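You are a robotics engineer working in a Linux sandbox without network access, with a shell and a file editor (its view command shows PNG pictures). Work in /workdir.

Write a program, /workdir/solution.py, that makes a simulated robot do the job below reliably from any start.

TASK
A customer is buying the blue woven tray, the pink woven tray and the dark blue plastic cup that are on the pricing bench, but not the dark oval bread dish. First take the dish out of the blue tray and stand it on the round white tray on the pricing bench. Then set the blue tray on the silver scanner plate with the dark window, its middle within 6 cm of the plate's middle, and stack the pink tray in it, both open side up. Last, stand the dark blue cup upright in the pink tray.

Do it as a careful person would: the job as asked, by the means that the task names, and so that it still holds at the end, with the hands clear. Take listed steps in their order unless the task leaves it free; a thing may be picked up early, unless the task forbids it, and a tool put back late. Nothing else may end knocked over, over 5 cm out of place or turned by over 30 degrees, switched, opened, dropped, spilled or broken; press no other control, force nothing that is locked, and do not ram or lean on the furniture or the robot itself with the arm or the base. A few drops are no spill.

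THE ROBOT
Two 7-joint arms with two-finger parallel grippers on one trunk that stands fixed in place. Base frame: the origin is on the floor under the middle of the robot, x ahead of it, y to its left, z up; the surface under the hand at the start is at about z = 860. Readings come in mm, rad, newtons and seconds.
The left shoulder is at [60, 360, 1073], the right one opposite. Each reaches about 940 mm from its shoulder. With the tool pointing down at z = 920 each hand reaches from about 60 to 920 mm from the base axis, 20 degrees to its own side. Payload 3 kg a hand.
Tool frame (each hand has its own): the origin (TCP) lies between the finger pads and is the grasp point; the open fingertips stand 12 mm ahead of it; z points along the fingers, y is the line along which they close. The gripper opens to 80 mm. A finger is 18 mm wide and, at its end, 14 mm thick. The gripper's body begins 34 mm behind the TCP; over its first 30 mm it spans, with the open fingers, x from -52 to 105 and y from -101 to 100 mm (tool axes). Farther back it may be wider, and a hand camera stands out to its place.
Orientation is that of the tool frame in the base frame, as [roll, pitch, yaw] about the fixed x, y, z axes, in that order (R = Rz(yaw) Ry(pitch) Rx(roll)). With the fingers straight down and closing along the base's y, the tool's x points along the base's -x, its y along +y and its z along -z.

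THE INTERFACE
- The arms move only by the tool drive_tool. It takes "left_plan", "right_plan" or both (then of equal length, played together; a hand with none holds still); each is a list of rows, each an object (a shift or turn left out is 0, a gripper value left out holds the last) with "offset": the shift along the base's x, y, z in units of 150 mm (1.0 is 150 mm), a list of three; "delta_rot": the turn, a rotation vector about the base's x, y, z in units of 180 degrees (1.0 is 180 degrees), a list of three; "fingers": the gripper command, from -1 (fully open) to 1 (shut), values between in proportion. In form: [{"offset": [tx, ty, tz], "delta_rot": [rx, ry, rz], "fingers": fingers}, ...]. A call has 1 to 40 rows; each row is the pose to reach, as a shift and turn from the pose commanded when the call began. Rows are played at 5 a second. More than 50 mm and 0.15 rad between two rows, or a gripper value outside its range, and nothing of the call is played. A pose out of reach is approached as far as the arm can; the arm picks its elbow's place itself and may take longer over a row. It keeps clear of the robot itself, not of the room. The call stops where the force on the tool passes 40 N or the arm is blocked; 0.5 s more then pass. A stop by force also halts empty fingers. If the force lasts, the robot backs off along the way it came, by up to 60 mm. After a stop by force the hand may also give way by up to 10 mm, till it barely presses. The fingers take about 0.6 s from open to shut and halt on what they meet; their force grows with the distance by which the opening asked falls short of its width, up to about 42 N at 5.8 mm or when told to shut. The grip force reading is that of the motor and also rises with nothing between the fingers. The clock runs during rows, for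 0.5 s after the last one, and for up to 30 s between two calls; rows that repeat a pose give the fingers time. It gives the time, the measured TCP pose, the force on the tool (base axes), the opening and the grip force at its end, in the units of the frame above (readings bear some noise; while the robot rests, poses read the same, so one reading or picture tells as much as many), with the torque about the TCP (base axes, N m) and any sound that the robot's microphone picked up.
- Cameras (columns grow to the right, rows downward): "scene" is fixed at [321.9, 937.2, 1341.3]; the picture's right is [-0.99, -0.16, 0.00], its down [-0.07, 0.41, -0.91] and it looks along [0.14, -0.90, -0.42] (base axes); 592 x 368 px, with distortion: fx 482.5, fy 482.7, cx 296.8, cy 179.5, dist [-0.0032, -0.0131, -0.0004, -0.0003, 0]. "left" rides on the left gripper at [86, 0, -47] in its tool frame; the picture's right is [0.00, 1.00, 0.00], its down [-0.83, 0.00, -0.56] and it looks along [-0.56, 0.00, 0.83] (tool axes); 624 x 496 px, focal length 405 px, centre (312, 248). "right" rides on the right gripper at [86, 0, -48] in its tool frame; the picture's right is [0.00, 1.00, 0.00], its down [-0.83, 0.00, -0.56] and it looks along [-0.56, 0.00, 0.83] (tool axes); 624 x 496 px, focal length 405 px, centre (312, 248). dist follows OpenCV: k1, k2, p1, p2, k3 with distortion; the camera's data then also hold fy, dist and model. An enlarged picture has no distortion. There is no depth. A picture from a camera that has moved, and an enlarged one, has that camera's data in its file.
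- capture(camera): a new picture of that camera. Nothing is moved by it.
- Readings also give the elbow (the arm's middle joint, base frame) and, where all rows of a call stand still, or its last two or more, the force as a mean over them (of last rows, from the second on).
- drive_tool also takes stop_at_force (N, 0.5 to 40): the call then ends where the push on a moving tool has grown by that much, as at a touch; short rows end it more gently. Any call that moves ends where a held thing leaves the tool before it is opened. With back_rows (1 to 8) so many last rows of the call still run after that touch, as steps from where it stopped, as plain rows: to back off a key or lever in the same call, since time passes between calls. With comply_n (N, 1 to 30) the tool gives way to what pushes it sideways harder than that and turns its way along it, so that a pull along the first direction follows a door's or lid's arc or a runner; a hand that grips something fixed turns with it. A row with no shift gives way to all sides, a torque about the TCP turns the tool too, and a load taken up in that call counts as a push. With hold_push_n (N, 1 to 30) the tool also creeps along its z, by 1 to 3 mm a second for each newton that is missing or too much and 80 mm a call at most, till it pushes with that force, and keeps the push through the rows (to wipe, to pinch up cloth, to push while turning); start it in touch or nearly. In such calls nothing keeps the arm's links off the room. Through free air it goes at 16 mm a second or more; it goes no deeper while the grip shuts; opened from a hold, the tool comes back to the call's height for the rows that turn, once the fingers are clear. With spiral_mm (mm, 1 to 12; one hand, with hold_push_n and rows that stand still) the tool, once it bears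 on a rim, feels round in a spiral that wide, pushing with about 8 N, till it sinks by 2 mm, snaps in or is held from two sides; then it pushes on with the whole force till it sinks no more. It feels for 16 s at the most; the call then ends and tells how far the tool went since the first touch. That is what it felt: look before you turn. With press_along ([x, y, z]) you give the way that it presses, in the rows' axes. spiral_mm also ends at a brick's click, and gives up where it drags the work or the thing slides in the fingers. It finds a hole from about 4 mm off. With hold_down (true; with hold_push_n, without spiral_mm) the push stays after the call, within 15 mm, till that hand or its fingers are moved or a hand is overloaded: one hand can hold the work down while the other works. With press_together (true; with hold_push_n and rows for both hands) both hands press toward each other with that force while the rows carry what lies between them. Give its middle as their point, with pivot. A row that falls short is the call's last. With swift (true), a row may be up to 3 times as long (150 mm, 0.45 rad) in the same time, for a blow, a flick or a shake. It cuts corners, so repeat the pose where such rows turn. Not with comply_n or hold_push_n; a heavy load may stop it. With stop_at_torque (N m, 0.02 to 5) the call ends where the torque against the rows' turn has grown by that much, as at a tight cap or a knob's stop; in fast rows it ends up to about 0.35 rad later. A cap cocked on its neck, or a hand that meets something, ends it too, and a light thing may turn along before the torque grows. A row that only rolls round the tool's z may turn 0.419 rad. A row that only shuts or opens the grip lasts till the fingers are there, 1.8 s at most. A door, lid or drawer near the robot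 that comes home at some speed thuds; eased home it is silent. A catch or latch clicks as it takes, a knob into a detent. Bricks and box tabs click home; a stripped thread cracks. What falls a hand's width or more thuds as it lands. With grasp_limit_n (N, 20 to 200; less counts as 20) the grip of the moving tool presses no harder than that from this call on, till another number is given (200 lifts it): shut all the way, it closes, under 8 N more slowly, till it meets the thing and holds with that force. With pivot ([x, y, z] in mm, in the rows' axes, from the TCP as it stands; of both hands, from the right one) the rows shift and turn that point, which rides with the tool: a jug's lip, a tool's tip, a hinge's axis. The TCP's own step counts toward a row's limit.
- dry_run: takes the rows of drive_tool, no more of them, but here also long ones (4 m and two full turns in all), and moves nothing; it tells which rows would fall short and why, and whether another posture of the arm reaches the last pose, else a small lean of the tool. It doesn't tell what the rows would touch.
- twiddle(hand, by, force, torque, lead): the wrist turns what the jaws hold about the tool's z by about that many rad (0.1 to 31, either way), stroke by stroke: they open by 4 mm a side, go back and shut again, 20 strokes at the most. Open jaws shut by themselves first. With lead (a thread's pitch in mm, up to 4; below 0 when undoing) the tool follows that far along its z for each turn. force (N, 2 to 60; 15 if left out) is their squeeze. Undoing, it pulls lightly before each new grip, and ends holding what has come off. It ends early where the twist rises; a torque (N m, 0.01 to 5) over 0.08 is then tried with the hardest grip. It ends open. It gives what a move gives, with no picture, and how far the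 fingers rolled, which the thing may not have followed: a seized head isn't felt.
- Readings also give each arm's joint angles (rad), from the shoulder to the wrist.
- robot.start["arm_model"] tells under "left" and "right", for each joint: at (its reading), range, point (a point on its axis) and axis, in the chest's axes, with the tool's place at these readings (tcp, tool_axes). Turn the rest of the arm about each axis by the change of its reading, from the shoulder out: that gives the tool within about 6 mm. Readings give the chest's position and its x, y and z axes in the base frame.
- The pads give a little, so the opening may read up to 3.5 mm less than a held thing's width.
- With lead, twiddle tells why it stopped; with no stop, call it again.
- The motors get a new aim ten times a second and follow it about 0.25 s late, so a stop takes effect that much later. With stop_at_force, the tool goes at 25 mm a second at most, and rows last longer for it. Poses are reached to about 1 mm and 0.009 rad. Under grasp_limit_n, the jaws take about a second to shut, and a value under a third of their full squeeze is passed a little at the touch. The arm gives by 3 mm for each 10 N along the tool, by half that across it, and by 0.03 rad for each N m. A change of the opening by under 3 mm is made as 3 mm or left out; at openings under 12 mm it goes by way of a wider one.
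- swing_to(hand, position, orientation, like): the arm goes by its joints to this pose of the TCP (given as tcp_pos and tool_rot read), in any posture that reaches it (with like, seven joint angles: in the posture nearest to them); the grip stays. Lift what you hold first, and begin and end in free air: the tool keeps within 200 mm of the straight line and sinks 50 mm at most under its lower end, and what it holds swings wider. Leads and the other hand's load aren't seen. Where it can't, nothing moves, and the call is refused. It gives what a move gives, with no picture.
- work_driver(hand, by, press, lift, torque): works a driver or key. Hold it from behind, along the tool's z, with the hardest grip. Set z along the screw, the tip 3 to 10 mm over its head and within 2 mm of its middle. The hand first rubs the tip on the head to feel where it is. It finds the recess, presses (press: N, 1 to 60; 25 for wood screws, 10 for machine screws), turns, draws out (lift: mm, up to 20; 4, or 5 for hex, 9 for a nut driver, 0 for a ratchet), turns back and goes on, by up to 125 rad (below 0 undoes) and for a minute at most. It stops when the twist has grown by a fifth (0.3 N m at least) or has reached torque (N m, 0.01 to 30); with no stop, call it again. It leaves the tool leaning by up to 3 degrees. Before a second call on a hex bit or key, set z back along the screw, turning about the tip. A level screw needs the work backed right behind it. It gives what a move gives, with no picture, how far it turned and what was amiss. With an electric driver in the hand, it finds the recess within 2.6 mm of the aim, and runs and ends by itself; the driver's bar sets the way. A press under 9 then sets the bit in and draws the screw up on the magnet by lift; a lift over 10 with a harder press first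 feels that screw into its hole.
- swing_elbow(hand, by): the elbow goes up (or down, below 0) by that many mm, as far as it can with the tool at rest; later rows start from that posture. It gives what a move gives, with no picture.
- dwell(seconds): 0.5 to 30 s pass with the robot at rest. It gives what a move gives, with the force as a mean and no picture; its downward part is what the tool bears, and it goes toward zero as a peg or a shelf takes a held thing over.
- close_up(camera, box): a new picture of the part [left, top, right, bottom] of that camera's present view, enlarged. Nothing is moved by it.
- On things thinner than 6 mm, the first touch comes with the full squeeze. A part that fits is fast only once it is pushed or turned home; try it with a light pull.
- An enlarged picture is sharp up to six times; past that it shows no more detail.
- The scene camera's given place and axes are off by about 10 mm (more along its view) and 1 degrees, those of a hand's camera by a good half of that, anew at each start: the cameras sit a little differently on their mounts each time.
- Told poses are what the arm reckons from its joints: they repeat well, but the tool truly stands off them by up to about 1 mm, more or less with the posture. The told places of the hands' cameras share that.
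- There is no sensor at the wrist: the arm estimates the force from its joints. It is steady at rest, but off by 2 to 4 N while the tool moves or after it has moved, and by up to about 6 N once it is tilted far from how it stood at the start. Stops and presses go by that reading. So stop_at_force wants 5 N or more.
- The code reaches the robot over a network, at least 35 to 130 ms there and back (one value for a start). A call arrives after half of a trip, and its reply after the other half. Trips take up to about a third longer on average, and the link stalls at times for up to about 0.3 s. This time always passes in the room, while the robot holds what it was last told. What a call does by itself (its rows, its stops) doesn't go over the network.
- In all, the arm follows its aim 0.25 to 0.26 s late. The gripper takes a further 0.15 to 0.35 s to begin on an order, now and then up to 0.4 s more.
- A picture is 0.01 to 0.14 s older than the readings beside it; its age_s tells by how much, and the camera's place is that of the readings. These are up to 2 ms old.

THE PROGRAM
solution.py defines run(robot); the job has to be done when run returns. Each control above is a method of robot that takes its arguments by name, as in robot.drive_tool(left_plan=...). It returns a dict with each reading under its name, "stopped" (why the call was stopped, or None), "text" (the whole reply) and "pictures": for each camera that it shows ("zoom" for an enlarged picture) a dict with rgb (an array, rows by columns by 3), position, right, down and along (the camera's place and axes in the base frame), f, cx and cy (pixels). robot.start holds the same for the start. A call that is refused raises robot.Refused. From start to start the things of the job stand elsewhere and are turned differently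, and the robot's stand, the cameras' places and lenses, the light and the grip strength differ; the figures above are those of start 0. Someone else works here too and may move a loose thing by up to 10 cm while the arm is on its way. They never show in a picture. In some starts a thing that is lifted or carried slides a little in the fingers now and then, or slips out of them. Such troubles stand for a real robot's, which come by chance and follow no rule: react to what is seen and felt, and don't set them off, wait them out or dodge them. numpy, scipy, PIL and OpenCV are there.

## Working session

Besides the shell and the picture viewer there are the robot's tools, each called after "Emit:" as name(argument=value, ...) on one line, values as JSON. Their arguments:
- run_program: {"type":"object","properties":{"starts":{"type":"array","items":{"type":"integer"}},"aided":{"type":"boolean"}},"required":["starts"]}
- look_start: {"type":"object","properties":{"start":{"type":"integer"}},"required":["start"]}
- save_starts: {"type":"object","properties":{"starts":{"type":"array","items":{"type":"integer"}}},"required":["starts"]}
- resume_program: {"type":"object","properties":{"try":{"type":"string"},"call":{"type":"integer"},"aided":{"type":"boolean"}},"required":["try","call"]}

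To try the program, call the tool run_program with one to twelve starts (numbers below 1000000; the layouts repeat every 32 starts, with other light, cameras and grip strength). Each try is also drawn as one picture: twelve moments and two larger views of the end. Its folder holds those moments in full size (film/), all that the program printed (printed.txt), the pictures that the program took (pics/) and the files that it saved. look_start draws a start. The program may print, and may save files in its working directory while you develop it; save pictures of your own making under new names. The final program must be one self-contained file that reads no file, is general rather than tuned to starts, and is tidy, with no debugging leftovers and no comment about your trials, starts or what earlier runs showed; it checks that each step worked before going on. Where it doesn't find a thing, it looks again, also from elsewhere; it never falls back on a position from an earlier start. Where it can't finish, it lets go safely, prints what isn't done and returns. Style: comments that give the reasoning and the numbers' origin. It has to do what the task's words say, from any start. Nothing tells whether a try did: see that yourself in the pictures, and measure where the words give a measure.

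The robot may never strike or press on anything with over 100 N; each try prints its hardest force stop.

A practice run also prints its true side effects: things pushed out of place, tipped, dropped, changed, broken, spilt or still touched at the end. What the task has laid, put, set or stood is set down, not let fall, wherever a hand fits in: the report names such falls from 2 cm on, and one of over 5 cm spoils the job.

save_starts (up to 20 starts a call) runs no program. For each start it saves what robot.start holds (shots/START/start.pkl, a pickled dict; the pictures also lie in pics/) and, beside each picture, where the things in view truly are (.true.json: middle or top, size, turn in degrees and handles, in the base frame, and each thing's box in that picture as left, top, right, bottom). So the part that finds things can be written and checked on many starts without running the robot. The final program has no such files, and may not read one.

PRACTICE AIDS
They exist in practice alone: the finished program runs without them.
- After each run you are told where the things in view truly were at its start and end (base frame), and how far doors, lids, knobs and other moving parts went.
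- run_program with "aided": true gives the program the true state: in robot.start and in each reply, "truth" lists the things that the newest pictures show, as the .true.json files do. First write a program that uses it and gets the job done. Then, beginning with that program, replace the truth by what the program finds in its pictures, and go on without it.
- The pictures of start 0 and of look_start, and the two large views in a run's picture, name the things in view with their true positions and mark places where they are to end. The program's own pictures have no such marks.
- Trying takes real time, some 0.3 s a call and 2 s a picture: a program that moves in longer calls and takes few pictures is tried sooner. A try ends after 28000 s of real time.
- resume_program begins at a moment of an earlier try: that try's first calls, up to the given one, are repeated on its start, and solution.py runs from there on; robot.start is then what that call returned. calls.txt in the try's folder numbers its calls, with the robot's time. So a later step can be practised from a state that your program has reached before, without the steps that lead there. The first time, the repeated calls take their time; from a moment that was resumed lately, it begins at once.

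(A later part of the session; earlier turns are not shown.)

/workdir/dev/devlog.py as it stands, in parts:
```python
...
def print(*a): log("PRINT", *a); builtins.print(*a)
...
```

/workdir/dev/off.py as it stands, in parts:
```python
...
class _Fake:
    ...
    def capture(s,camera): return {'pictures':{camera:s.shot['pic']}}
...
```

```bash
cd /workdir; awk '/PLAN blue/{c++} c>=1' runs/014_start23/out.txt | cut -c1-280 | head -75
```

```text
PLAN blue right c3.8 pick (549.4 -231.8 908.5 y179.7 t154.0) goal (709.6 -50.3 862.0 y82.8 t0.0) put (582.6 -34.2 908.5 y-97.2 t159.0) 
  #44 t65.8 r n9 [549.8, -201.4, 1119.6] F [2.0, 2.0, -1.1] op 80.0 0.0 
  #45 t67.4 r n5 [549.4, -201.3, 971.6] F [0.7, 1.1, -2.0] op 44.0 0.1 
 see#47 round 398,-49,860 y0 t0 [0.76 1.00] | pink 658,326,860 y167 t0 [0.44 1.00] | dish 382,-48,863 y90 t0 [1.00 0.84]
    true 
  #48 t69.8 r n3 [549.8, -216.0, 940.6] F [2.1, 1.5, -1.1] op 44.0 0.1 
 see#50 round 398,-49,860 y0 t0 [0.75 1.00] | pink 658,326,860 y167 t0 [0.44 1.00] | dish 382,-48,863 y90 t0 [1.00 0.88]
    true 
  #51 t72.3 r n3 [549.4, -231.9, 908.4] F [2.5, 1.6, 0.9] op 44.0 0.1 
  #52 t74.0 r n3 [549.5, -231.7, 909.1] F [2.6, 1.5, 1.9] op 1.8 42.0 
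  #53 t75.4 r n4 [549.4, -231.5, 938.2] F [0.4, 0.8, -5.4] op 1.8 42.0 
 grip blue d [-0.6 -0.4 -0.1] [-0.2 -0.9 -0.3] centre [ 546.6 -359.2  920.1] y-1.0 t0.4 sup 0.96
 see#55 round 398,-49,860 y0 t0 [0.76 1.00] | pink 658,326,860 y167 t0 [0.44 1.00] | dish 382,-48,863 y90 t0 [1.00 0.92]
    true tray 550,-358,883 y0 t1
  #56 t85.9 r n40 [582.9, -34.0, 1045.0] F [4.0, 1.7, -4.0] op 1.8 41.8 
 grip blue d [ 2.2 -3.1  1.3] [1.4 0.9 0.2] centre [ 706.1  -47.2 1023.7] y83.1 t1.4 sup 1.00
 see#58 round 399,-48,860 y0 t0 [0.59 0.98] | pink 658,326,860 y167 t0 [0.44 1.00] | dish 382,-48,863 y90 t0 [0.68 0.91]
    true tray 708,-47,988 y83 t1 | tray 708,-45,988 y84 t1
  #59 t89.0 r n5 [586.1, -35.9, 980.8] F [2.5, 1.9, -4.3] op 1.8 41.9 
 final goal (709.6 -50.3 862.0 y82.8 t0.0) put (586.0 -36.3 908.9 y-97.2 t159.0)
  #60 t92.8 r n9 [585.7, -35.9, 910.9] F [1.9, 1.0, 3.6] op 2.5 42.1 
  #61 t94.9 r n3 [585.8, -35.8, 911.0] F [3.1, 1.9, -1.3] op 44.4 0.1 
  #62 t96.3 r n4 [554.3, -32.0, 971.3] F [3.4, 1.3, -1.8] op 44.4 0.0 
  #63 t97.9 r n5 [554.4, -32.3, 1120.5] F [3.9, 1.5, -3.1] op 44.4 0.1 
 see#66 round 399,-49,860 y0 t0 [0.73 1.00] | blue 709,-50,862 y83 t0 [0.78 1.00] | pink 659,325,860 y167 t0 [0.93 1.00] | dish 383,-47,863 y90 t0 [1.00 0.77] | cup 333,381,860 y-0 t0 [1.00 1.00]
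    true tray 711,-49,862 y83 t0
PLAN pink left c3.9 pick (688.0 449.8 908.5 y-13.2 t154.0) goal (709.4 -49.7 867.0 y-97.3 t0.0) put (582.5 -33.4 942.5 y82.7 t160.0) 
  #68 t109.0 l n27 [694.6, 480.1, 1120.4] F [-0.9, 0.4, 0.3] op 80.0 0.1 
  #69 t110.6 l n5 [694.8, 480.4, 971.5] F [-0.2, 0.6, 0.6] op 44.0 0.0 
 see#71 round 399,-49,860 y0 t0 [0.80 1.00] | blue 711,-49,862 y83 t0 [1.00 0.92] | pink 660,325,860 y167 t0 [0.53 0.91] | dish 383,-46,863 y90 t0 [1.00 0.76] | cup 335,385,860 y-0 t0 [0.49 1.00]
    true cup 1010,460,860 y-23 t0 | cup 1015,575,860 y-139 t0 | cup 1014,690,860 y-19 t0
  #72 t113.3 l n3 [692.6, 465.2, 941.6] F [-1.1, 1.1, 0.3] op 44.0 0.1 
 see#74 round 399,-49,860 y0 t0 [0.80 1.00] | blue 711,-49,862 y83 t0 [1.00 0.96] | pink 660,325,860 y167 t0 [0.51 0.91] | dish 383,-46,863 y90 t0 [1.00 0.77] | cup 335,386,860 y-0 t0 [0.49 1.00]
    true 
  #75 t116.2 l n3 [689.9, 450.4, 908.9] F [0.0, 1.2, 0.8] op 44.0 0.1 
  #76 t117.8 l n3 [690.1, 450.0, 908.6] F [-0.1, 1.1, 0.8] op 1.8 41.7 
  #77 t119.2 l n4 [689.8, 450.2, 939.3] F [-0.4, 0.6, -2.0] op 1.8 42.1 
 grip pink d [-0.2  0.9  1.9] [-1.1  0.2  0. ] centre [661.1 327.5 920.7] y166.8 t0.9 sup 1.00
 see#79 round 399,-49,860 y0 t0 [0.80 1.00] | blue 711,-49,862 y83 t0 [1.00 0.96] | dish 383,-45,863 y90 t0 [1.00 0.76] | cup 335,386,860 y-0 t0 [0.49 1.00]
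    true tray 659,327,885 y167 t1
  #80 t125.1 l n22 [571.7, 206.6, 1043.9] F [-0.8, -0.3, 0.0] op 4.8 42.2 
  #81 t128.2 l n22 [570.2, 61.6, 1050.8] F [-2.9, 2.2, 2.8] op 4.9 42.1 stopped in row 13 (left hand): the force on the tool passed its limit at 46 N (the readings are from after the
  #82 t132.3 l n36 [588.3, 273.8, 1042.4] F [-0.8, -0.8, -0.6] op 0.0 32.8 stopped in row 18 (left hand): the held thing left the tool; the commanded pose is now the measured one
  #83 t138.4 l n13 [588.1, 274.9, 912.1] F [-0.9, 0.2, 9.6] op 0.0 31.9 
  #84 t140.9 l n3 [588.1, 275.3, 913.9] F [0.7, -1.4, 4.0] op 44.0 0.1 
  #85 t142.3 l n4 [564.6, 294.9, 971.4] F [-0.2, -1.0, -0.4] op 44.3 0.0 
  #86 t143.9 l n5 [564.6, 295.6, 1119.8] F [-0.7, -1.9, 0.1] op 44.3 0.0 
PRINT Setback: the pink tray was held up on its way.
  #90 swing left [0.291, -0.187, 0.106, 2.142, 0.026, 1.185, 0.387] None
 see#91 round 400,-49,860 y0 t0 [0.69 1.00] | blue 847,-48,882 y70 t12 [0.45 0.98] | pink 622,195,860 y-123 t0 [0.89 0.98] | dish 383,-46,863 y90 t0 [1.00 0.78] | cup 334,381,860 y-0 t0 [1.00 1.00]
    true tray 846,-45,851 y71 t12 | tray 623,194,859 y237 t0
  #92 dry right hand would fall short: row 2, 3, 4, 5, 6, 7, 8, 9, 10, 11, 12, 13, 14, 15, 16, 17, 18, 19, 20, 21 (row 2: the arm is stretched; short by 12.0 mm and 0.052 rad; no c
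  #93 dry right hand would fall short: row 2, 3, 4, 5, 6, 7, 8, 9, 10, 11, 12, 13, 14, 15, 16, 17, 18, 19, 20, 21, 22 (row 2: the arm is stretched; short by 12.0 mm and 0.052 rad; 
PLAN pink left c2.6 pick (530.7 289.0 908.5 y57.5 t154.0) goal (542.4 354.8 860.0 y-122.5 t0.0) put (450.7 449.0 906.5 y57.5 t154.0) ASIDE
  #95 t170.8 l n18 [505.0, 306.0, 1119.4] F [-1.2, -0.6, -0.7] op 80.0 0.0 
  #96 t172.4 l n5 [505.0, 306.3, 971.2] F [-0.5, -0.8, 0.7] op 44.0 0.0 
 see#98 blue 845,-47,885 y70 t12 [0.30 1.00] | pink 623,195,860 y-123 t0 [0.81 0.95] | dish 383,-47,863 y90 t0 [0.33 0.87] | cup 335,382,860 y-0 t0 [0.71 0.82]
    true 
  #99 t174.8 l n3 [517.9, 297.9, 941.4] F [-0.6, -0.7, 0.1] op 44.0 0.1 
 see#101 blue 846,-46,886 y70 t13 [0.31 1.00] | pink 623,195,860 y-123 t0 [0.79 0.97] | dish 384,-47,863 y90 t0 [0.33 0.90] | cup DOUBT
    true 
  #102 t177.5 l n3 [531.3, 290.0, 908.5] F [0.6, -0.2, 0.3] op 44.0 0.0 
  #103 t179.7 l n3 [531.6, 290.1, 909.3] F [0.6, -0.8, 2.8] op 1.8 42.3 
  #104 t181.1 l n4 [530.9, 289.4, 938.7] F [-0.2, -0.8, -2.2] op 1.8 42.2 
 grip pink d [0.5 0.6 0.2] [-0.6  0.2 -0.2] centre [621.1 194.7 919.1] y-122.9 t0.6 sup 1.00
 see#106 blue DOUBT | dish 384,-47,863 y90 t0 [0.33 0.90] | cup LOST
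    true tray 846,-45,852 y70 t13 | tray 621,194,886 y237 t1 | tray 621,195,886 y237 t1
  #107 t186.3 l n17 [451.2, 449.7, 986.7] F [-0.7, -1.0, -0.8] op 4.6 41.7 
 grip pink d [ -1.5   0.4 -22.3] [-15.2   0.4   0. ] centre [538.8 358.4 915.6] y-122.8 t14.5 sup 0.71
 see#109 blue 842,-49,886 y70 t13 [0.30 0.99] | dish 384,-47,863 y90 t0 [0.33 1.00] | cup 335,381,862 y-0 t2 [0.68 0.96]
    true tray 540,357,850 y237 t16
  #110 t189.2 l n6 [442.7, 453.0, 1014.9] F [0.3, -2.0, -2.3] op 4.7 42.7 
 final goal (542.4 354.8 860.0 y-122.5 t0.0) put (442.5 452.9 926.7 y57.8 t154.0)
  #111 t193.5 l n12 [443.2, 453.1, 926.8] F [-0.7, -0.7, -0.2] op 4.6 42.2 
  #112 t195.1 l n3 [443.2, 453.1, 926.8] F [-0.7, -1.0, 0.5] op 43.4 0.0 
```

View /workdir/runs/014_start23/film.png

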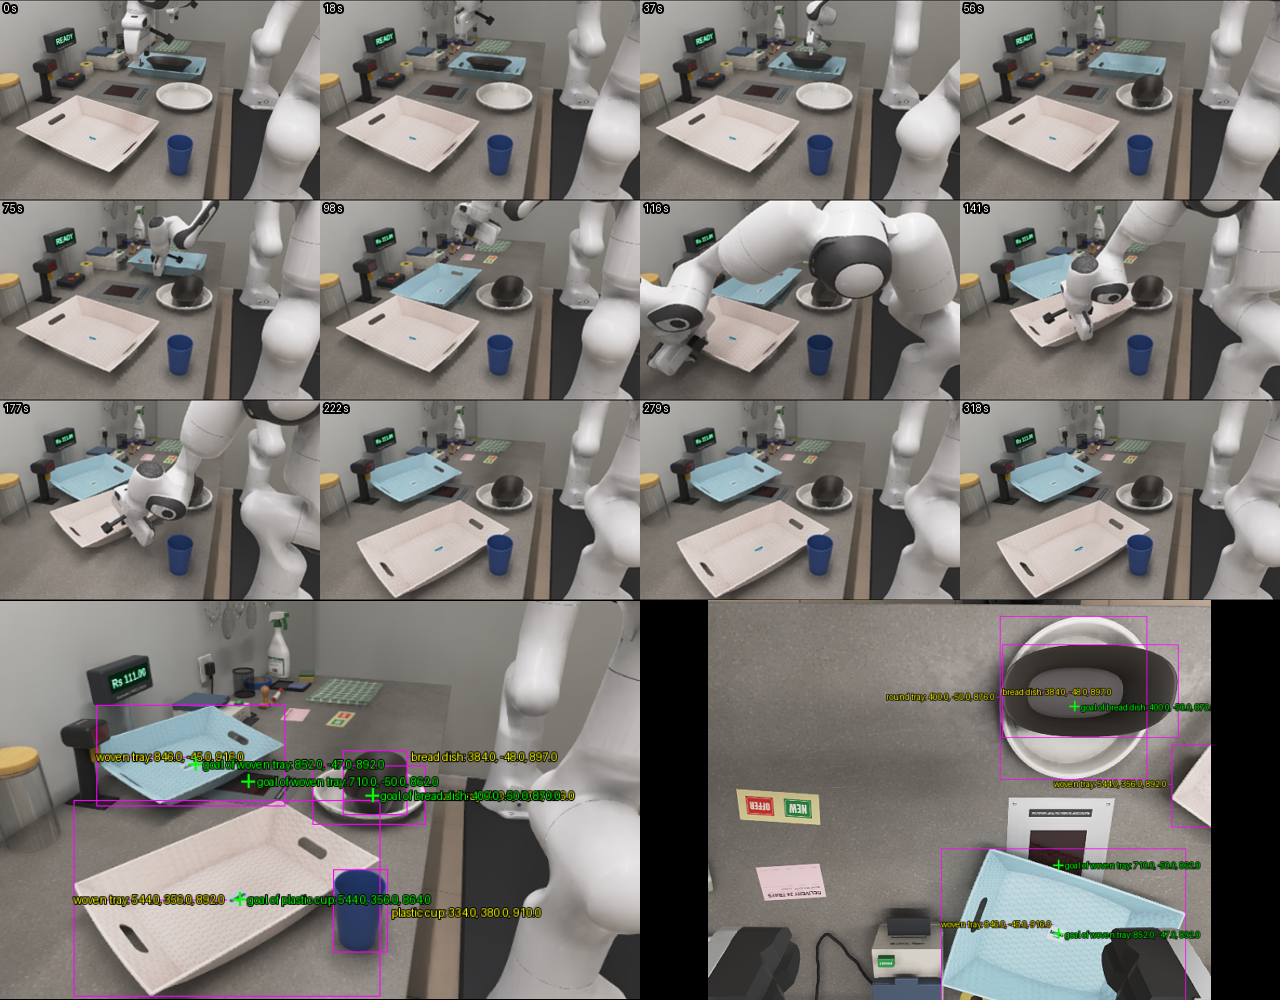

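```bash
cd /workdir/dev; cat grips.py | head -30; python3 grips.py 010 011 013 014 | cut -c1-220; cat pics.py ov.py off.py | head -90
```

```text
import re,sys,glob
for f in sorted(sum((glob.glob('/workdir/runs/%s*/out.txt'%a) for a in sys.argv[1:]),[])):
    out=[]; cur=None; force=0
    for l in open(f):
        if l.startswith('PLAN'): cur=[l.split()[1]+'-'+l.split()[2][0]]; out.append(cur)
        m=re.search(r'op ([\d.]+) ([\d.]+)',l)
        if m and cur is not None and float(m[1])<30: cur.append(m[1]); force=m[2]
        m=re.match(r' grip \w+ d \[(.*?)\] \[(.*?)\]',l)
        if m:
            d=[float(x) for x in m[1].split()]; r=[float(x) for x in m[2].split()]
            if max(map(abs,d))>2 or max(map(abs,r))>1.8: cur.append('(d%.0f,%.0f,%.0f r%.0f,%.0f,%.0f)'%(*d,*r))
    print(f.split('/')[3][4:],force,'N |',' | '.join(' '.join(c) for c in out))
start0 41.7 N | dish-r 5.4 3.0 3.0 3.0 3.0 | blue-r 1.8 1.8 1.8 1.8 3.9 | pink-l 2.7 1.8 1.8 1.8 1.8 | cup-l | cup-l 3.3 3.3 3.3 3.3 3.3
start13 40.0 N | dish-r 5.5 3.0 3.0 3.0 3.0 | blue-r 1.7 1.7 1.7 1.7 9.3 | pink-l 1.7 1.7 1.7 1.7 (d-0,1,3 r-1,0,-0) 1.7 1.7 | cup-l 4.6 4.4 4.4 4.4 4.4
start1 19.8 N | dish-r 6.4 3.0 3.0 3.0 3.0 | blue-r 1.8 1.8 1.8 1.8 1.8 4.6 | pink-l 1.8 1.8 1.8 1.8 1.8 3.8 | cup-r 4.8 4.8 4.8 4.8 4.8
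start2 25.1 N | dish-r 6.2 3.0 3.0 (d-3,1,1 r-1,0,1) 3.0 3.0 | dish-r | blue-r 1.8 1.8 1.8 (d-2,-0,0 r-0,0,0) 1.8 4.2 | pink-l 1.8 1.8 1.8 1.8 1.8 1.8 | cup-l 4.6 4.6 4.6 4.6 4.6
start3 31.9 N | dish-r 5.8 3.1 3.1 3.1 3.1 | blue-r 1.8 1.8 1.8 1.8 2.5 | pink-l 1.8 1.8 1.8 1.8 1.8 | cup-l | cup-l 4.0 4.0 3.8 3.8 3.8
start5 32.1 N | dish-r 6.1 2.9 2.9 (d-2,-1,2 r-0,-2,-1) 2.9 2.9 | blue-r 1.7 1.7 1.7 1.7 1.7 1.7 | pink-l 1.7 1.7 0.0 | pink-l 4.6 1.7 1.7 1.7 1.7 1.7 | cup-l 3.2 3.2 3.2 3.2 3.2
start6 20.6 N | dish-r 6.5 3.0 3.0 3.0 3.0 | blue-r 1.8 1.8 1.8 1.8 2.9 | pink-l 1.8 3.1 (d-1,1,-4 r-7,-0,-0) 3.1 3.1 3.1 2.7 | cup-l 4.6 4.6 4.6 4.6 4.6 4.6 4.6
start7 32.0 N | dish-r 5.8 3.0 3.0 3.0 3.0 | blue-r 1.8 1.8 1.8 (d-2,1,1 r-0,0,0) 1.8 2.8 | pink-l 1.8 1.8 1.8 1.8 1.8 1.8 | cup-r 4.4 4.4 4.4 4.4 4.4
start8 37.2 N | dish-r 5.5 3.0 3.0 (d-2,-0,0 r-1,0,1) 3.0 3.0 | blue-r 2.7 1.7 1.7 (d-3,2,-0 r4,-2,1) 1.7 1.7 | pink-l 1.7 1.7 1.7 1.7 1.7 1.7 | cup-l 0.0 | cup-l 4.6 4.6 4.6 4.6 4.6 | dish-r 2.7 3.0 3.0 3.0
start9 33.6 N | dish-r 5.7 3.0 3.0 3.0 3.0 | blue-r 1.9 1.9 1.9 1.9 1.9 2.7 | pink-l 2.7 1.9 1.9 (d-1,1,2 r-0,-1,-0) 1.9 1.9 | cup-l 3.8 3.8 3.8 3.8 3.8
start10 26.7 N | dish-r 6.0 2.9 2.6 (d-1,-1,-1 r-2,0,0) 2.6 2.6 | blue-r 1.9 3.1 (d-1,-1,-1 r6,-1,0) 2.9 2.9 2.6 | pink-l 1.9 1.9 1.9 (d-1,-0,3 r-0,-0,0) 1.9 1.9 | cup-l 4.6 4.6 4.6 4.6 4.6
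start11 30.3 N | dish-r 5.8 3.1 3.1 3.1 3.1 | blue-r 1.7 1.7 1.7 1.7 (d1,-0,2 r1,0,0) 1.7 2.7 | pink-l 1.7 1.7 1.7 (d0,0,3 r-1,-0,0) 1.7 1.7 | cup-l 4.4 4.4 4.4 4.4 4.4
start12 33.1 N | dish-r 5.6 3.0 3.0 (d-0,0,-1 r-2,-5,1) 3.0 2.6 | blue-r 2.6 1.7 1.7 (d0,-0,2 r1,0,0) 1.7 2.6 | pink-l 1.7 1.7 1.7 1.7 (d-4,-1,1 r-0,-0,-0) 1.7 1.7 | cup-r 4.6 4.6 4.6 4.6 4.6
start14 29.9 N | dish-r 5.9 3.1 3.1 3.1 3.1 | blue-r 1.9 1.9 1.9 1.9 1.9 1.9 | pink-l 1.9 1.9 1.9 (d-2,1,2 r0,-0,-0) 1.9 1.9 | cup-l 3.7 3.7 3.7 3.7 3.7 | cup-l 4.0 4.0 4.0 4.0 4.0
start15 26.6 N | dish-r 6.3 3.1 3.1 3.1 3.1 | blue-r 1.8 1.8 1.8 1.8 5.9 | pink-l 1.8 1.8 (d0,2,-0 r-1,0,-0) 1.8 1.8 1.8 | cup-r 3.8 3.8 3.8 3.8 3.8
start16 35.9 N | dish-r 5.6 3.0 (d-0,0,-2 r0,0,-0) 3.0 2.9 2.7 | blue-r 2.7 1.8 1.8 1.8 2.6 | pink-l 1.8 1.8 1.8 (d-0,0,2 r-0,-0,0) 1.8 1.8 | cup-l 4.5 4.5 2.2 2.1 2.2
start17 21.9 N | dish-r 6.3 3.0 3.0 3.0 3.0 | blue-r 1.8 1.8 1.8 1.8 1.8 | pink-l 1.8 1.8 1.8 1.8 1.8 | cup-l | cup-l 3.9 3.9 3.9 3.9 3.9
start18 0 N | 
start19 24.0 N | dish-r 6.1 3.0 3.0 3.0 2.9 | blue-r 1.7 1.7 1.7 1.7 2.7 | pink-l 1.7 1.7 1.7 1.7 1.7 | cup-r 4.2 4.2 4.2 4.2 4.2
start6 20.2 N | dish-r 6.1 3.0 3.0 3.0 3.0 | blue-r 1.8 2.5 (d-1,0,-2 r-5,1,0) 5.5 (d1,0,-1 r-9,-1,-0) 5.5 6.5 | pink-l 1.8 1.8 1.8 1.8 1.8 | cup-r | cup-r 3.8 3.8 3.8 3.8 3.8
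start14 29.9 N | dish-r 5.3 3.1 3.1 3.1 3.1 | blue-r 3.1 1.9 1.9 1.9 1.9 9.9 | cup-l 3.7 3.7 3.7 3.7 3.7 | cup-l 3.7 3.7 3.7 3.7 3.7 | cup-l 4.7 4.7 4.7 (d-2,0,-1 r2,4,0) 4.7 4.7 | cup-l 3.7 3.7 3.7 3.7 3.7 | cup-l 4.0 4
start16 36.3 N | dish-r 5.8 3.0 2.6 (d-1,-3,-3 r-5,1,0) 2.6 2.9 | blue-r 2.7 1.8 1.8 1.8 (d-1,-1,2 r1,0,0) 1.8 2.6 | pink-l 1.8 1.8 1.8 (d-0,-0,2 r-0,-0,0) 1.8 1.8 | cup-l 4.5 4.5 4.5 4.5 4.5
start18 24.7 N | dish-r 5.9 3.1 3.1 3.1 2.8 | blue-r 1.9 1.9 1.9 1.9 2.8 | pink-l 1.9 1.9 1.9 1.9 1.9 | cup-l 4.3 4.3 4.3 4.3 4.3
start21 28.0 N | dish-r 6.0 3.0 (d-1,-0,-2 r2,-0,-1) 3.0 (d-2,1,0 r-2,0,1) 3.0 2.7 | blue-r 1.8 1.8 1.8 1.8 2.7 | pink-l 3.0 1.8 1.8 1.8 1.8 1.8 | cup-r 4.5 4.5 4.5 4.5 4.5
start22 40.1 N | dish-r 5.4 3.0 3.0 3.0 3.0 | blue-r 1.8 1.8 1.8 1.8 1.8 2.4 | pink-l 1.8 1.8 1.8 1.8 1.8 1.8 | cup-r | cup-l 4.5 4.5 4.5 4.5 4.5
start23 42.2 N | dish-r 5.5 3.0 3.0 3.0 3.0 | blue-r 1.8 1.8 1.8 (d2,-3,1 r1,1,0) 1.8 2.5 | pink-l 1.8 1.8 4.8 4.9 0.0 0.0 | pink-l 1.8 1.8 4.6 (d-2,0,-22 r-15,0,0) 4.7 4.6
start24 26.7 N | dish-r 5.9 3.1 3.1 3.1 3.1 | blue-r 1.8 1.8 0.0 | blue-r 1.8 1.8 1.8 1.8 1.8 2.9 | pink-l 1.8 1.8 1.8 1.8 1.8 | cup-r 3.4 3.4 3.4 3.4 3.4
start6 21.0 N | dish-r 6.3 2.9 (d-1,-0,-4 r1,-0,-0) 2.9 (d-0,-1,-1 r-2,-0,1) 2.9 2.9 | blue-r 1.8 1.8 1.8 1.8 2.9 | pink-l 1.8 1.8 1.8 1.8 1.8 1.8 | cup-l 4.6 4.6 4.6 4.6 4.6
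# montage of recorded shots: python3 pics.py cols width run:n ...
import sys,pickle,cv2,numpy as np
cols,w=int(sys.argv[1]),int(sys.argv[2]); ims=[]
for a in sys.argv[3:]:
    run,n=a.split(':'); s=[s for s in pickle.load(open('/workdir/runs/%s/shots.pkl'%run,'rb')) if 'pic' in s and s['n']==int(n)][0]
    i=s['pic']['rgb'][...,::-1]; ims.append(cv2.resize(i,(w,i.shape[0]*w//i.shape[1]),interpolation=cv2.INTER_AREA))
while len(ims)%cols: ims.append(ims[0]*0)
cv2.imwrite('/workdir/view/a.png',np.vstack([np.hstack(ims[i:i+cols]) for i in range(0,len(ims),cols)]))
# overlay: python3 ov.py run n [n...]  (n = call number of the update)
exec(open('/workdir/dev/off.py').read())
def records(run):
    S=load(run); shots=[s for s in S if 'pic' in s]
    def views(rec,key):
        out=[]
        for T in rec[key]:
            s=[s for s in shots if s['n']<=rec['n'] and np.allclose(s['pic']['position'],T[:3,3],atol=1e-6)][-1]
            v=view_of(s,rec['mount'][s['cam']]); v.shot=s; out.append(v)
        return out
    return [(r,views(r,'update' if 'update' in r else 'grip')) for r in S if 'pic' not in r]
def overlay(v,poses,plate,k=2):
    im=cv2.resize(v.shot['pic']['rgb'][...,::-1],None,fx=k,fy=k,interpolation=cv2.INTER_CUBIC)
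    sc=Scene(plate); sc.poses=dict(poses)
    cs,_=cv2.findContours(v.covered,cv2.RETR_LIST,cv2.CHAIN_APPROX_SIMPLE); cv2.drawContours(im,[c*k for c in cs],-1,(0,255,255),1)
    for n,p in poses.items():
        _,m=sc.sights(n,[v])[0]
        pts,px,nm,_=outline_pixels(v,m,SHAPES[n],p)
        if len(px)<3: continue
        ms,st=match_edges(v,SHAPES[n],px,nm,3)
        for q,a,b in zip(px,ms,st): cv2.circle(im,tuple(int(round(x)) for x in (q+.5)*k-.5),1,(0,255,0) if b and abs(a)<1.7 else (0,0,255),-1)
    return im
if __name__=='__main__':
    R=records(sys.argv[1]); ims=[]
    for n in map(int,sys.argv[2:]):
        r,vs=[x for x in R if x[0]['n']==n and 'update' in x[0]][-1]
        ims.append(np.hstack([cv2.resize(overlay(v,{**r['before'],**r['after']},r['plate']),None,fx=.75,fy=.75,interpolation=cv2.INTER_AREA) for v in vs[-2:]]))
    cv2.imwrite('/workdir/view/ov.png',np.vstack(ims))
# offline helpers: rebuild masked views from a run's shots.pkl
import os,pickle,time,sys
_d=os.path.dirname(os.path.abspath(__file__)) if '__file__' in globals() else '/workdir/dev'
for _p in ('p1_geom.py','p2_vision.py','p3_arms.py','p4_plan.py','p5_job.py'):
    if os.path.exists('/workdir/dev/'+_p): exec(compile(open('/workdir/dev/'+_p).read(),'/workdir/dev/'+_p,'exec'))
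np.set_printoptions(precision=2,suppress=True,linewidth=200)
def P(T): return "(%.1f %.1f %.1f y%.1f t%.1f)" % (*T[:3, 3], yaw_of(T), tilt_of(T))
class _Fake:
    def __init__(s,shot): s.start=shot['read']; s.shot=shot
    def capture(s,camera): return {'pictures':{camera:s.shot['pic']}}
def view_of(shot,mount=np.zeros(6)):
    a=Arms(_Fake(shot)); a.mount[shot['cam']]=mount
    return a.look(shot['cam'])
def load(run): return pickle.load(open('/workdir/runs/%s/shots.pkl'%run,'rb'))
def truth_poses(truth):
    out={}
    for t in truth:
        n=t['name']
        if n=='scanner plate': out['plate']=level_pose(*t['top'],0)
        elif n=='bread dish': out['dish']=level_pose(*t['centre'][:2],t['foot_top_z'][0],t['yaw'])
        elif n=='round tray': out['round']=level_pose(*t['centre'][:2],t['foot_top_z'][0],0)
        elif n=='plastic cup': out['cup']=level_pose(*t['centre'][:2],t['foot_top_z'][0],0)
        elif n=='woven tray': out['blue' if t['centre'][1]<-200 else 'pink']=level_pose(*t['centre'][:2],t['foot_top_z'][0],t['yaw']+90)
    return out
```

```bash
cd /workdir/dev; python3 pics.py 2 624 014_start14:82 014_start14:83; ls /workdir/view | head
```

```text
a.png
b.png
m1.png
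ov.png
plan.png
sc0.png
sc1.png
```

View /workdir/view/a.png

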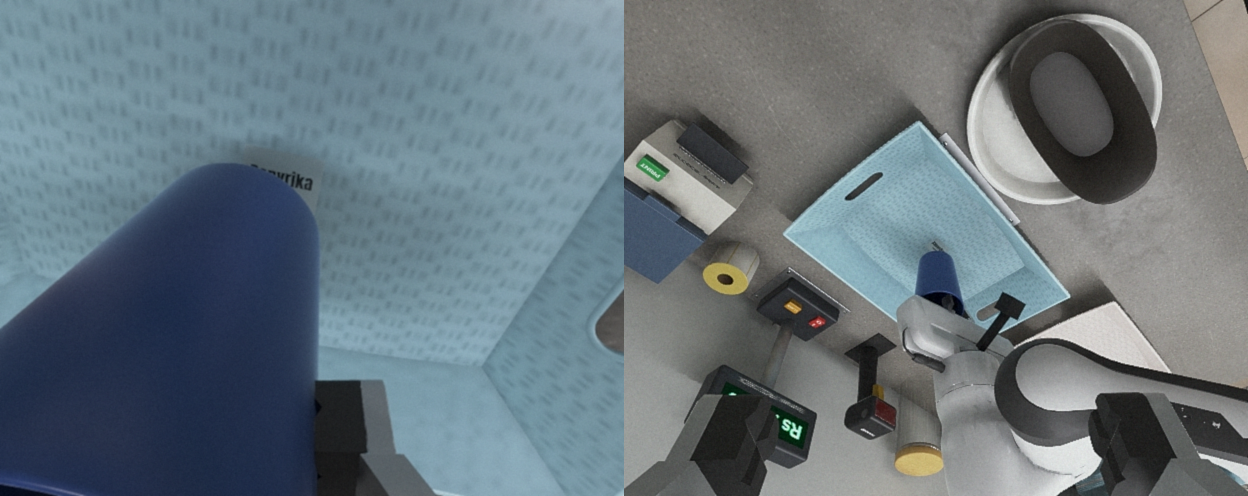

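```bash
cd /workdir; sed -n 36,58p runs/014_start14/out.txt | cut -c1-240; cd dev; python3 pics.py 2 624 014_start14:65 014_start14:66 2>&1 | tail -1
```

```text
  #48 t73.6 r n3 [631.1, -218.6, 942.6] F [0.6, -2.6, -0.6] op 44.0 0.1 
 see#50 round 484,-69,860 y0 t0 [0.80 1.00] | dish 463,-69,863 y90 t0 [1.00 0.70]
    true 
  #51 t76.4 r n3 [631.5, -231.4, 908.4] F [0.0, -1.0, 1.6] op 44.0 0.0 
  #52 t78.3 r n3 [631.5, -231.5, 908.9] F [0.2, -1.3, 0.9] op 3.1 29.6 
  #53 t79.8 r n4 [632.2, -231.0, 939.0] F [-0.5, -1.7, -2.3] op 1.9 30.0 
 grip blue d [-2.  -0.5  0.4] [ 0.4  0.  -0.1] centre [ 599.8 -358.2  920. ] y-0.2 t0.5 sup 1.00
 see#55 round 484,-69,860 y0 t0 [0.80 1.00] | dish 463,-69,863 y90 t0 [1.00 0.68]
    true tray 601,-358,885 y0 t1 | tray 600,-358,885 y0 t1
  #56 t86.9 r n23 [560.8, -54.2, 1048.4] F [-1.2, -1.5, -3.5] op 1.9 29.9 
  #57 t91.8 r n22 [632.3, 26.8, 997.3] F [-3.5, 0.1, -2.3] op 1.9 29.9 
 grip blue d [ 1.4 -0.9  1.3] [0.6 0.2 0.1] centre [758.3  -3.3 978.9] y90.2 t0.6 sup 0.98
 see#59 round 484,-69,860 y0 t0 [0.47 1.00] | dish 462,-69,863 y90 t0 [0.40 0.81]
    true tray 760,-4,946 y90 t1
  #60 t94.7 r n4 [634.4, 25.4, 959.2] F [-0.5, -0.3, -4.5] op 1.9 30.2 
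 final goal (759.9 -5.3 862.0 y90.0 t0.0) put (633.9 25.2 907.6 y-90.1 t179.8)
  #61 t97.7 r n12 [633.2, 26.1, 909.9] F [-2.1, -0.9, 4.9] op 9.9 29.6 
  #62 t100.3 r n3 [633.0, 26.4, 911.0] F [0.5, -0.5, 0.0] op 44.3 0.1  right hand out of reach, approached as far as the arm can: row 1 (row 1: the arm can't take that pose from this posture; short by 0.0 mm and 0.052 rad
  #63 t101.6 r n4 [601.7, 25.6, 970.1] F [0.7, 0.2, 0.9] op 44.3 0.1 
  #64 t103.2 r n5 [601.8, 25.5, 1116.7] F [-0.1, -1.2, -0.2] op 44.3 0.1 
 see#67 round 486,-70,860 y0 t0 [0.71 1.00] | pink 756,-3,867 y90 t0 [0.71 0.90] | dish 464,-68,863 y90 t0 [1.00 0.79] | cup 378,432,860 y-0 t0 [1.00 0.96]
    true tray 758,-4,862 y90 t0
PLAN cup left c1.3 pick (372.0 465.1 934.0 y-170.0 t174.5) goal (756.2 -3.4 871.0 y0.0 t0.0) put (750.5 29.4 943.0 y-170.0 t174.5) 
IndexError: list index out of range
```

```bash
cd /workdir; sed -n 1,36p runs/014_start14/out.txt | grep -v "^  #" | cut -c1-240; cd dev; python3 pics.py 2 624 014_start14:66 014_start14:67
```

```text
plate (760.0 -50.3 862.0 y0.0 t0.0) {'left': (array([2. , 4.2, 6. ]), array([-5.2, -6.3, -2.3])), 'right': (array([ 0.9, -2.4, -4.5]), array([-1.1,  1.4,  0.5]))}
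 see#18 round 486,-70,860 y0 t0 [1.00 0.96] | blue 601,-360,860 y0 t0 [0.96 0.99] | pink 601,-360,860 y0 t0 [0.96 0.95] | dish 601,-361,860 y0 t0 [1.00 1.00] | cup 378,432,860 y-0 t0 [1.00 0.96]
    true dish 600,-360,864 y0 t0 | round 486,-70,860 y93 t0 | tray 600,-360,860 y0 t0 | tray 668,473,860 y249 t0 | cup 379,432,860 y41 t0
 see#18 round 486,-70,860 y0 t0 [1.00 0.96] | blue 601,-360,860 y0 t0 [0.96 0.99] | pink 601,-360,859 y0 t0 [0.96 0.95] | dish 601,-361,864 y0 t0 [1.00 1.00] | cup 378,432,860 y-0 t0 [1.00 0.96]
PLAN dish right c2.1 pick (601.2 -420.7 923.0 y-179.9 t164.0) goal (464.3 -69.8 863.0 y90.0 t0.0) put (524.3 -69.8 920.0 y-90.0 t150.0) 
 see#23 round 485,-69,860 y0 t0 [1.00 1.00] | pink 599,-357,865 y0 t0 [0.67 0.79] | dish 601,-361,863 y0 t0 [0.69 0.98]
    true 
 see#26 round 485,-69,860 y0 t0 [1.00 1.00] | pink 598,-356,865 y-0 t0 [0.60 0.87] | dish 600,-360,864 y-0 t1 [0.62 0.97]
    true 
 grip dish d [-0.   0.2  0.6] [ 1.6  0.  -0.1] centre [ 600.5 -359.6  929.3] y-0.3 t2.9 sup 0.99
 see#31 round 485,-69,860 y0 t0 [1.00 1.00] | pink 598,-355,865 y0 t0 [0.65 0.91]
    true dish 600,-360,894 y0 t2
 grip dish d [-0.  -0.8  0.3] [-1.1  0.2  0.6] centre [462.9 -68.8 953.4] y90.2 t1.3 sup 0.98
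 see#34 round 485,-69,860 y0 t0 [0.65 1.00]
    true dish 464,-68,919 y90 t1
 final goal (463.0 -68.5 863.0 y90.0 t0.0) put (523.1 -68.4 919.0 y-90.3 t150.5)
 see#42 round 486,-70,860 y0 t0 [0.71 0.95] | blue 601,-360,860 y0 t0 [0.96 0.98] | pink 602,-360,859 y0 t0 [0.96 0.95] | dish 464,-67,863 y90 t0 [1.00 0.79] | cup 378,432,860 y-0 t0 [1.00 0.97]
    true dish 464,-68,863 y90 t0
PLAN blue right c8.5 pick (631.2 -232.0 908.5 y-180.0 t159.0) goal (759.9 -5.3 862.0 y90.0 t0.0) put (631.9 24.6 908.5 y-90.0 t180.0) 
 see#47 round 485,-70,860 y0 t0 [0.80 0.95] | blue 602,-360,860 y0 t0 [-1.00 -1.00] | dish 463,-69,863 y90 t0 [1.00 0.70]
    true 
```

View /workdir/view/a.png

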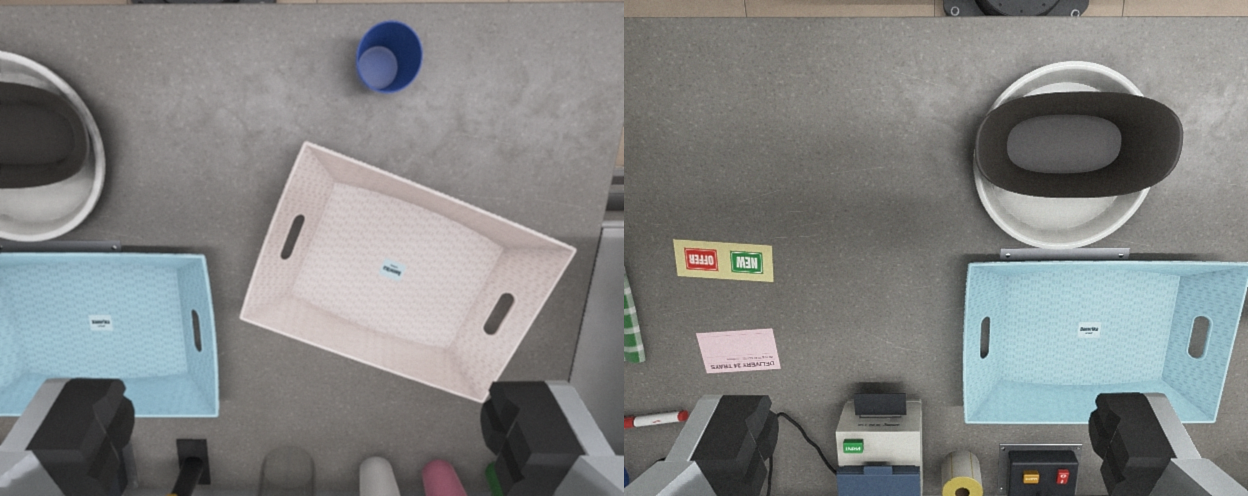

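```bash
cd /workdir; sed -n 78,84p runs/014_start23/calls.txt | cut -c1-150; cat > solution.py <<'EOF'
import numpy as np
def run(robot):
    def show(tag):
        r = robot.capture(camera="right")
        for t in r["truth"]:
            if t["name"] == "woven tray": print(tag, t["centre"], t["tilt"], t["yaw"], t["foot_top_z"])
    print(robot.start["left_tcp_pos"], robot.start["left_opening"], robot.start["left_tool_rot"])
    show("at")
    r = robot.drive_tool(left_plan=[{"offset": [0, 0, (k + 1) * 0.1]} for k in range(6)])
    print(r["left_tcp_pos"], r["left_opening"]); show("up")
    r = robot.dwell(seconds=5); print(r["left_opening"], r["left_torque"], r["left_contact_force"]); show("later")
EOF
cat dev/t9.py | head -40; echo ----; cat dev/t10.py | head -40
```

```text
78 119.3 s capture
79 119.4 s capture
80 125.1 s drive_tool
81 128.2 s drive_tool
82 132.3 s drive_tool
83 138.4 s drive_tool
84 140.9 s drive_tool
# per view: how far would the camera have to be turned for all things to fit (residual of each picture)
__name__='x'
exec(open('/workdir/dev/ov.py').read())
for run in sys.argv[1:]:
  R=records(run); print(run, {h:(m[:3].round(1).tolist(),np.degrees(m[3:]).round(2).tolist()) for h,m in R[0][0]['mount'].items()})
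  done=set()
  for r,views in R:
    if 'update' not in r: continue
    for v in views:
        if v.shot['n'] in done: continue
        done.add(v.shot['n']); out=[]
        sc=Scene(r['plate']); sc.poses={**r['after']}
        f=fit_outline([(v,v.mask([place(p,SHAPES[n].corners) for n,p in sc.poses.items()]))],WINDOW,r['plate'],STANDING)
        if f.shown>.5 and f.support>.7: out.append('win %s'%(f.pose[:2,3]-r['plate'][:2,3]).round(1))
        for t in v.shot['truth'] or []:
            n={'bread dish':'dish','round tray':'round','plastic cup':'cup'}.get(t['name'])
            if n and n in sc.poses and n!=r['held']:
                g=level_pose(*t['centre'][:2],t['foot_top_z'][0],t['yaw'])
                f=fit_outline(sc.sights(n,[v]),SHAPES[n],g,STANDING)
                if f.shown>.3: out.append('%s %s %.2f'%(n,(f.pose[:2,3]-g[:2,3]).round(1),f.support))
        p=v.shot['pic']
        print(v.shot['n'],v.shot['cam'][0],p['position'].round(0) if hasattr(p['position'],'round') else p['position'],'age',p.get('age_s'),*out)
----
__name__='x'
exec(open('/workdir/dev/ov.py').read())
S=load(sys.argv[1]); n=int(sys.argv[2])
g=[r for r in S if 'grip' in r and r['n']==n][0]; u=[r for r in S if 'update' in r and r['n']==n][0]
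name=g['name']; hand=sys.argv[3]
poses=u['after']; pl=Planner(u['plate'],poses,name,target_for(name,u['plate'],poses))
p=pl.with_ending(Plan(0,name,hand,g['found'],g['tool']))
r=pl.route(p,poses[name])
for t in densify(hand,g['tool'],r,GENTLE):
    T=t@np.linalg.inv(p.held); pts=place(T,SHAPES[name].skin)
    print(T[:3,3].round(0),'rise %.0f'%pl.room.rise(pts),{k:round(cKDTree(place(v,SHAPES[k].skin)).query(pts)[0].min()) for k,v in poses.items() if k!=name})
```

Emit:
resume_program(try="014_start23", call=80, aided=true)

```text
start 23: the program ran to its end; ended at 133 s after 5 calls; force stops 0; side effects: new tray tipped; new tray is still touched; picture: runs/015_start23/film.png
truly, at the start (base frame, mm): bread dish middle [550.0, -360.0, 898.0], turned 0.0 degrees; round tray middle [400.0, -50.0, 876.0], turned -90.0 degrees; woven tray middle [550.0, -360.0, 891.0], turned -90.0 degrees; scanner plate top [710.0, -50.0, 862.0], turned -90.0 degrees; woven tray middle [659.0, 325.0, 891.0], turned 77.0 degrees; plastic cup middle [334.0, 380.0, 910.0], turned -169.0 degrees; new tray top [659.0, 325.0, 864.0], turned 77.0 degrees; promotion sticker middle [592.0, -545.0, 861.0], turned -94.0 degrees; print key middle [863.0, -378.0, 949.0], slid to -0.0 (shut 0.0, open 3.0)
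truly, at the end (base frame, mm): bread dish middle [384.0, -48.0, 897.0], turned 90.0 degrees; round tray middle [400.0, -50.0, 876.0], turned -90.0 degrees; woven tray middle [806.0, -112.0, 911.0], turned -36.0 degrees; scanner plate top [710.0, -50.0, 862.0], turned -90.0 degrees; woven tray middle [603.0, 187.0, 989.0], turned 153.0 degrees; plastic cup middle [334.0, 380.0, 910.0], turned -169.0 degrees; new tray top [581.0, 199.0, 977.0], turned 153.0 degrees; barcode scanner trigger middle [957.0, 125.0, 985.0], turned to -0.0 degrees (shut 0.0, open 12.0); barcode scanner middle [990.0, 125.0, 956.0], turned -90.0 degrees
truly, parts that move: print key slides from 0 (shut) to 3 (open) mm: -0 at the start, -0 to -0 on the way, -0 at the end; barcode scanner trigger turns from 0 (shut) to 12 (open) degrees: -0 at the start, -0 to -0 on the way, -0 at the end; price checker switch turns from -12 (shut) to 12 (open) degrees: 12 at the start, 12 to 12 on the way, 12 at the end; printer lid turns from 0 (shut) to 95 (open) degrees: -0 at the start, -0 to -0 on the way, -0 at the end; clear key slides from 0 (shut) to 3 (open) mm: -0 at the start, -0 to -0 on the way, -0 at the end
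[571.7, 206.6, 1044.0] 4.8 [2.669, -0.005, 1.086]
at [806.0, -112.0, 913.0] 8 -36.0 [858.0, 969.0]
at [660.0, 155.0, 942.0] 32 152.0 [842.0, 1042.0]
[573.0, 207.4, 1133.7] 3.0
up [806.0, -112.0, 911.0] 9 -36.0 [853.0, 970.0]
up [603.0, 187.0, 989.0] 65 153.0 [851.0, 1127.0]
3.0 [-0.03, -0.02, 0.08] [0.2, -0.8, -2.8]
later [806.0, -112.0, 911.0] 9 -36.0 [853.0, 970.0]
later [603.0, 187.0, 989.0] 65 153.0 [851.0, 1127.0]
```

```bash
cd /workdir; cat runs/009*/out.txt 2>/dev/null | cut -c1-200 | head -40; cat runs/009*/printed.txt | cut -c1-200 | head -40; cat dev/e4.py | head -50
```

```text
  #2 t115.1 r n12 [599.3, -298.7, 976.2] F [1.5, 0.5, -1.9] op 44.1 0.1 
  #3 t116.6 r n4 [600.0, -329.3, 913.4] F [2.3, 0.6, -2.2] op 44.1 0.0 
  #4 t118.4 r n3 [599.9, -329.5, 913.7] F [1.9, 0.6, -1.9] op 3.4 23.6 
  #5 t120.1 r n5 [599.4, -329.1, 1014.0] F [-0.4, -0.2, -4.1] op 3.0 22.8 
RES 90 54 0 op 3.4 3.0 tilt 6 [599.0, -456.0, 979.0] -90.0
  #7 t121.8 r n5 [600.3, -329.0, 912.7] F [0.4, 1.6, 2.9] op 1.7 23.0 
  #8 t124.5 r n3 [600.3, -329.0, 912.8] F [0.6, 1.1, -1.2] op 44.3 0.0 
  #9 t126.0 r n4 [599.2, -298.8, 976.4] F [0.8, -0.7, -3.3] op 44.3 0.2 
  #11 t127.1 r n2 [599.6, -300.1, 969.6] F [0.8, 0.9, -2.0] op 44.3 0.1 
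  #12 t128.6 r n4 [600.0, -330.8, 906.6] F [0.1, -2.1, -1.1] op 44.3 0.1 
  #13 t130.6 r n3 [600.0, -330.6, 906.9] F [1.5, -0.7, -0.1] op 1.7 22.8 
  #14 t132.2 r n5 [599.4, -331.4, 1007.1] F [1.1, 0.9, -5.8] op 1.7 22.7 
RES 90 47 0 op 1.7 1.7 tilt 1 [600.0, -457.0, 989.0] -90.0
  #16 t134.0 r n5 [599.9, -330.1, 906.2] F [0.4, 0.6, 1.4] op 1.7 23.4 
  #17 t136.7 r n3 [600.0, -329.9, 906.1] F [0.4, 0.6, -1.9] op 44.5 0.1 
  #18 t138.2 r n4 [599.2, -300.0, 969.4] F [-0.4, 0.4, -0.9] op 44.5 0.1 
  #20 t139.3 r n2 [599.8, -301.5, 963.9] F [2.0, 0.6, -0.8] op 44.5 0.0 
  #21 t140.8 r n4 [600.2, -331.4, 900.5] F [2.4, 0.1, -1.9] op 44.5 0.0 
  #22 t142.4 r n3 [600.1, -331.4, 900.6] F [1.5, -0.6, -3.7] op 1.7 23.4 
  #23 t144.1 r n5 [599.7, -331.6, 1000.8] F [-0.3, -0.3, -4.7] op 5.1 22.9 
RES 90 41 0 op 1.7 5.1 tilt 18 [600.0, -451.0, 933.0] -90.0
  #25 t145.9 r n5 [602.4, -327.9, 907.2] F [3.2, 4.4, 21.6] op 8.9 23.4 
  #26 t149.1 r n3 [604.0, -329.7, 913.7] F [1.0, -1.1, -2.1] op 44.3 0.1 
  #27 t150.6 r n4 [597.4, -305.2, 955.5] F [0.8, 0.8, -3.6] op 44.3 0.1 
  #29 t151.7 r n2 [576.4, -301.5, 976.0] F [0.8, -0.3, -2.1] op 44.3 0.0 
  #30 t153.2 r n4 [575.2, -331.7, 913.9] F [2.3, -1.1, -1.7] op 44.3 0.2 
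  #31 t155.0 r n3 [575.2, -331.8, 913.9] F [2.4, -1.2, -1.8] op 2.9 22.4 
  #32 t156.7 r n5 [575.4, -332.1, 1014.1] F [0.5, -0.2, -2.1] op 0.0 17.0 
RES 90 54 30 op 2.9 0.0 tilt 0 [601.0, -447.0, 892.0] -91.0
  #34 t158.4 r n5 [575.3, -332.3, 912.7] F [3.8, 0.0, 4.7] op 0.0 17.4 
  #35 t160.5 r n3 [575.4, -332.6, 913.9] F [0.3, -2.1, 2.7] op 42.9 0.2 
  #36 t161.9 r n4 [576.2, -300.9, 977.0] F [1.4, 0.3, -1.0] op 43.9 0.1 
  #38 t163.3 r n3 [573.8, -255.2, 970.0] F [0.0, 0.5, -1.4] op 43.9 0.1 
  #39 t164.8 r n4 [573.3, -286.3, 906.2] F [0.2, -0.3, -2.3] op 43.9 0.1 
  #40 t166.8 r n3 [573.3, -286.3, 906.6] F [0.8, -2.1, -1.7] op 1.7 22.7 
  #41 t168.4 r n5 [573.4, -286.6, 1006.7] F [2.3, 0.9, -6.0] op 1.7 22.8 
RES 90 47 30 op 1.7 1.7 tilt 1 [601.0, -413.0, 989.0] -91.0
  #43 t170.2 r n5 [573.5, -285.8, 906.5] F [-0.8, 1.7, 3.9] op 1.7 23.3 
  #44 t172.9 r n3 [573.3, -285.8, 906.8] F [0.4, -1.1, -1.7] op 44.3 0.1 
  #45 t174.3 r n4 [573.2, -255.8, 969.8] F [1.1, -0.3, -2.6] op 44.3 0.0 
def run(robot):
    arms=Arms(robot); h='right'
    def tray():
        r=robot.capture(camera=h)
        t=min([t for t in r['truth'] if t['name']=='woven tray'],key=lambda t:t['centre'][1]); return t
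    sh=SHAPES['blue']
    t=tray()
    for bearing,side in ((90,-1),(-90,-1)):
      for z,off in ((54,0),(47,0),(41,0),(54,30),(47,30),(54,-30),(47,-30),(58,0),(50,0)):
        T=level_pose(*t['centre'][:2],860,wrap(t['yaw']+90,180))
        out,along=direction(bearing),direction(bearing+90); lean=np.radians(26)
        x=np.array([-1.,0,0]); zz=-(out*np.sin(lean)+UP*np.cos(lean))
        pick=T@make_pose(out*(130.5-(54-z)*np.tan(lean))+UP*z+off*along,np.c_[x,np.cross(zz,x),zz])
        hv=backed_off(pick)
        arms.move(h,[in_air(hv),hv] if (z,off)==(54,0) else [hv],opening=44)
        arms.move(h,[pick],GENTLE); arms.set_fingers(h,0); o1=arms.opening(h)
        arms.move(h,[shifted(pick,100*UP)],GENTLE); t2=tray()
        log('RES',bearing,z,off,'op',o1,arms.opening(h),'tilt',t2['tilt'],t2['centre'],t2['yaw'])
        arms.move(h,[shifted(pick,-2*UP)],GENTLE); arms.set_fingers(h,44); arms.move(h,[hv],GENTLE); t=tray()
      arms.move(h,[in_air(hv)])
```

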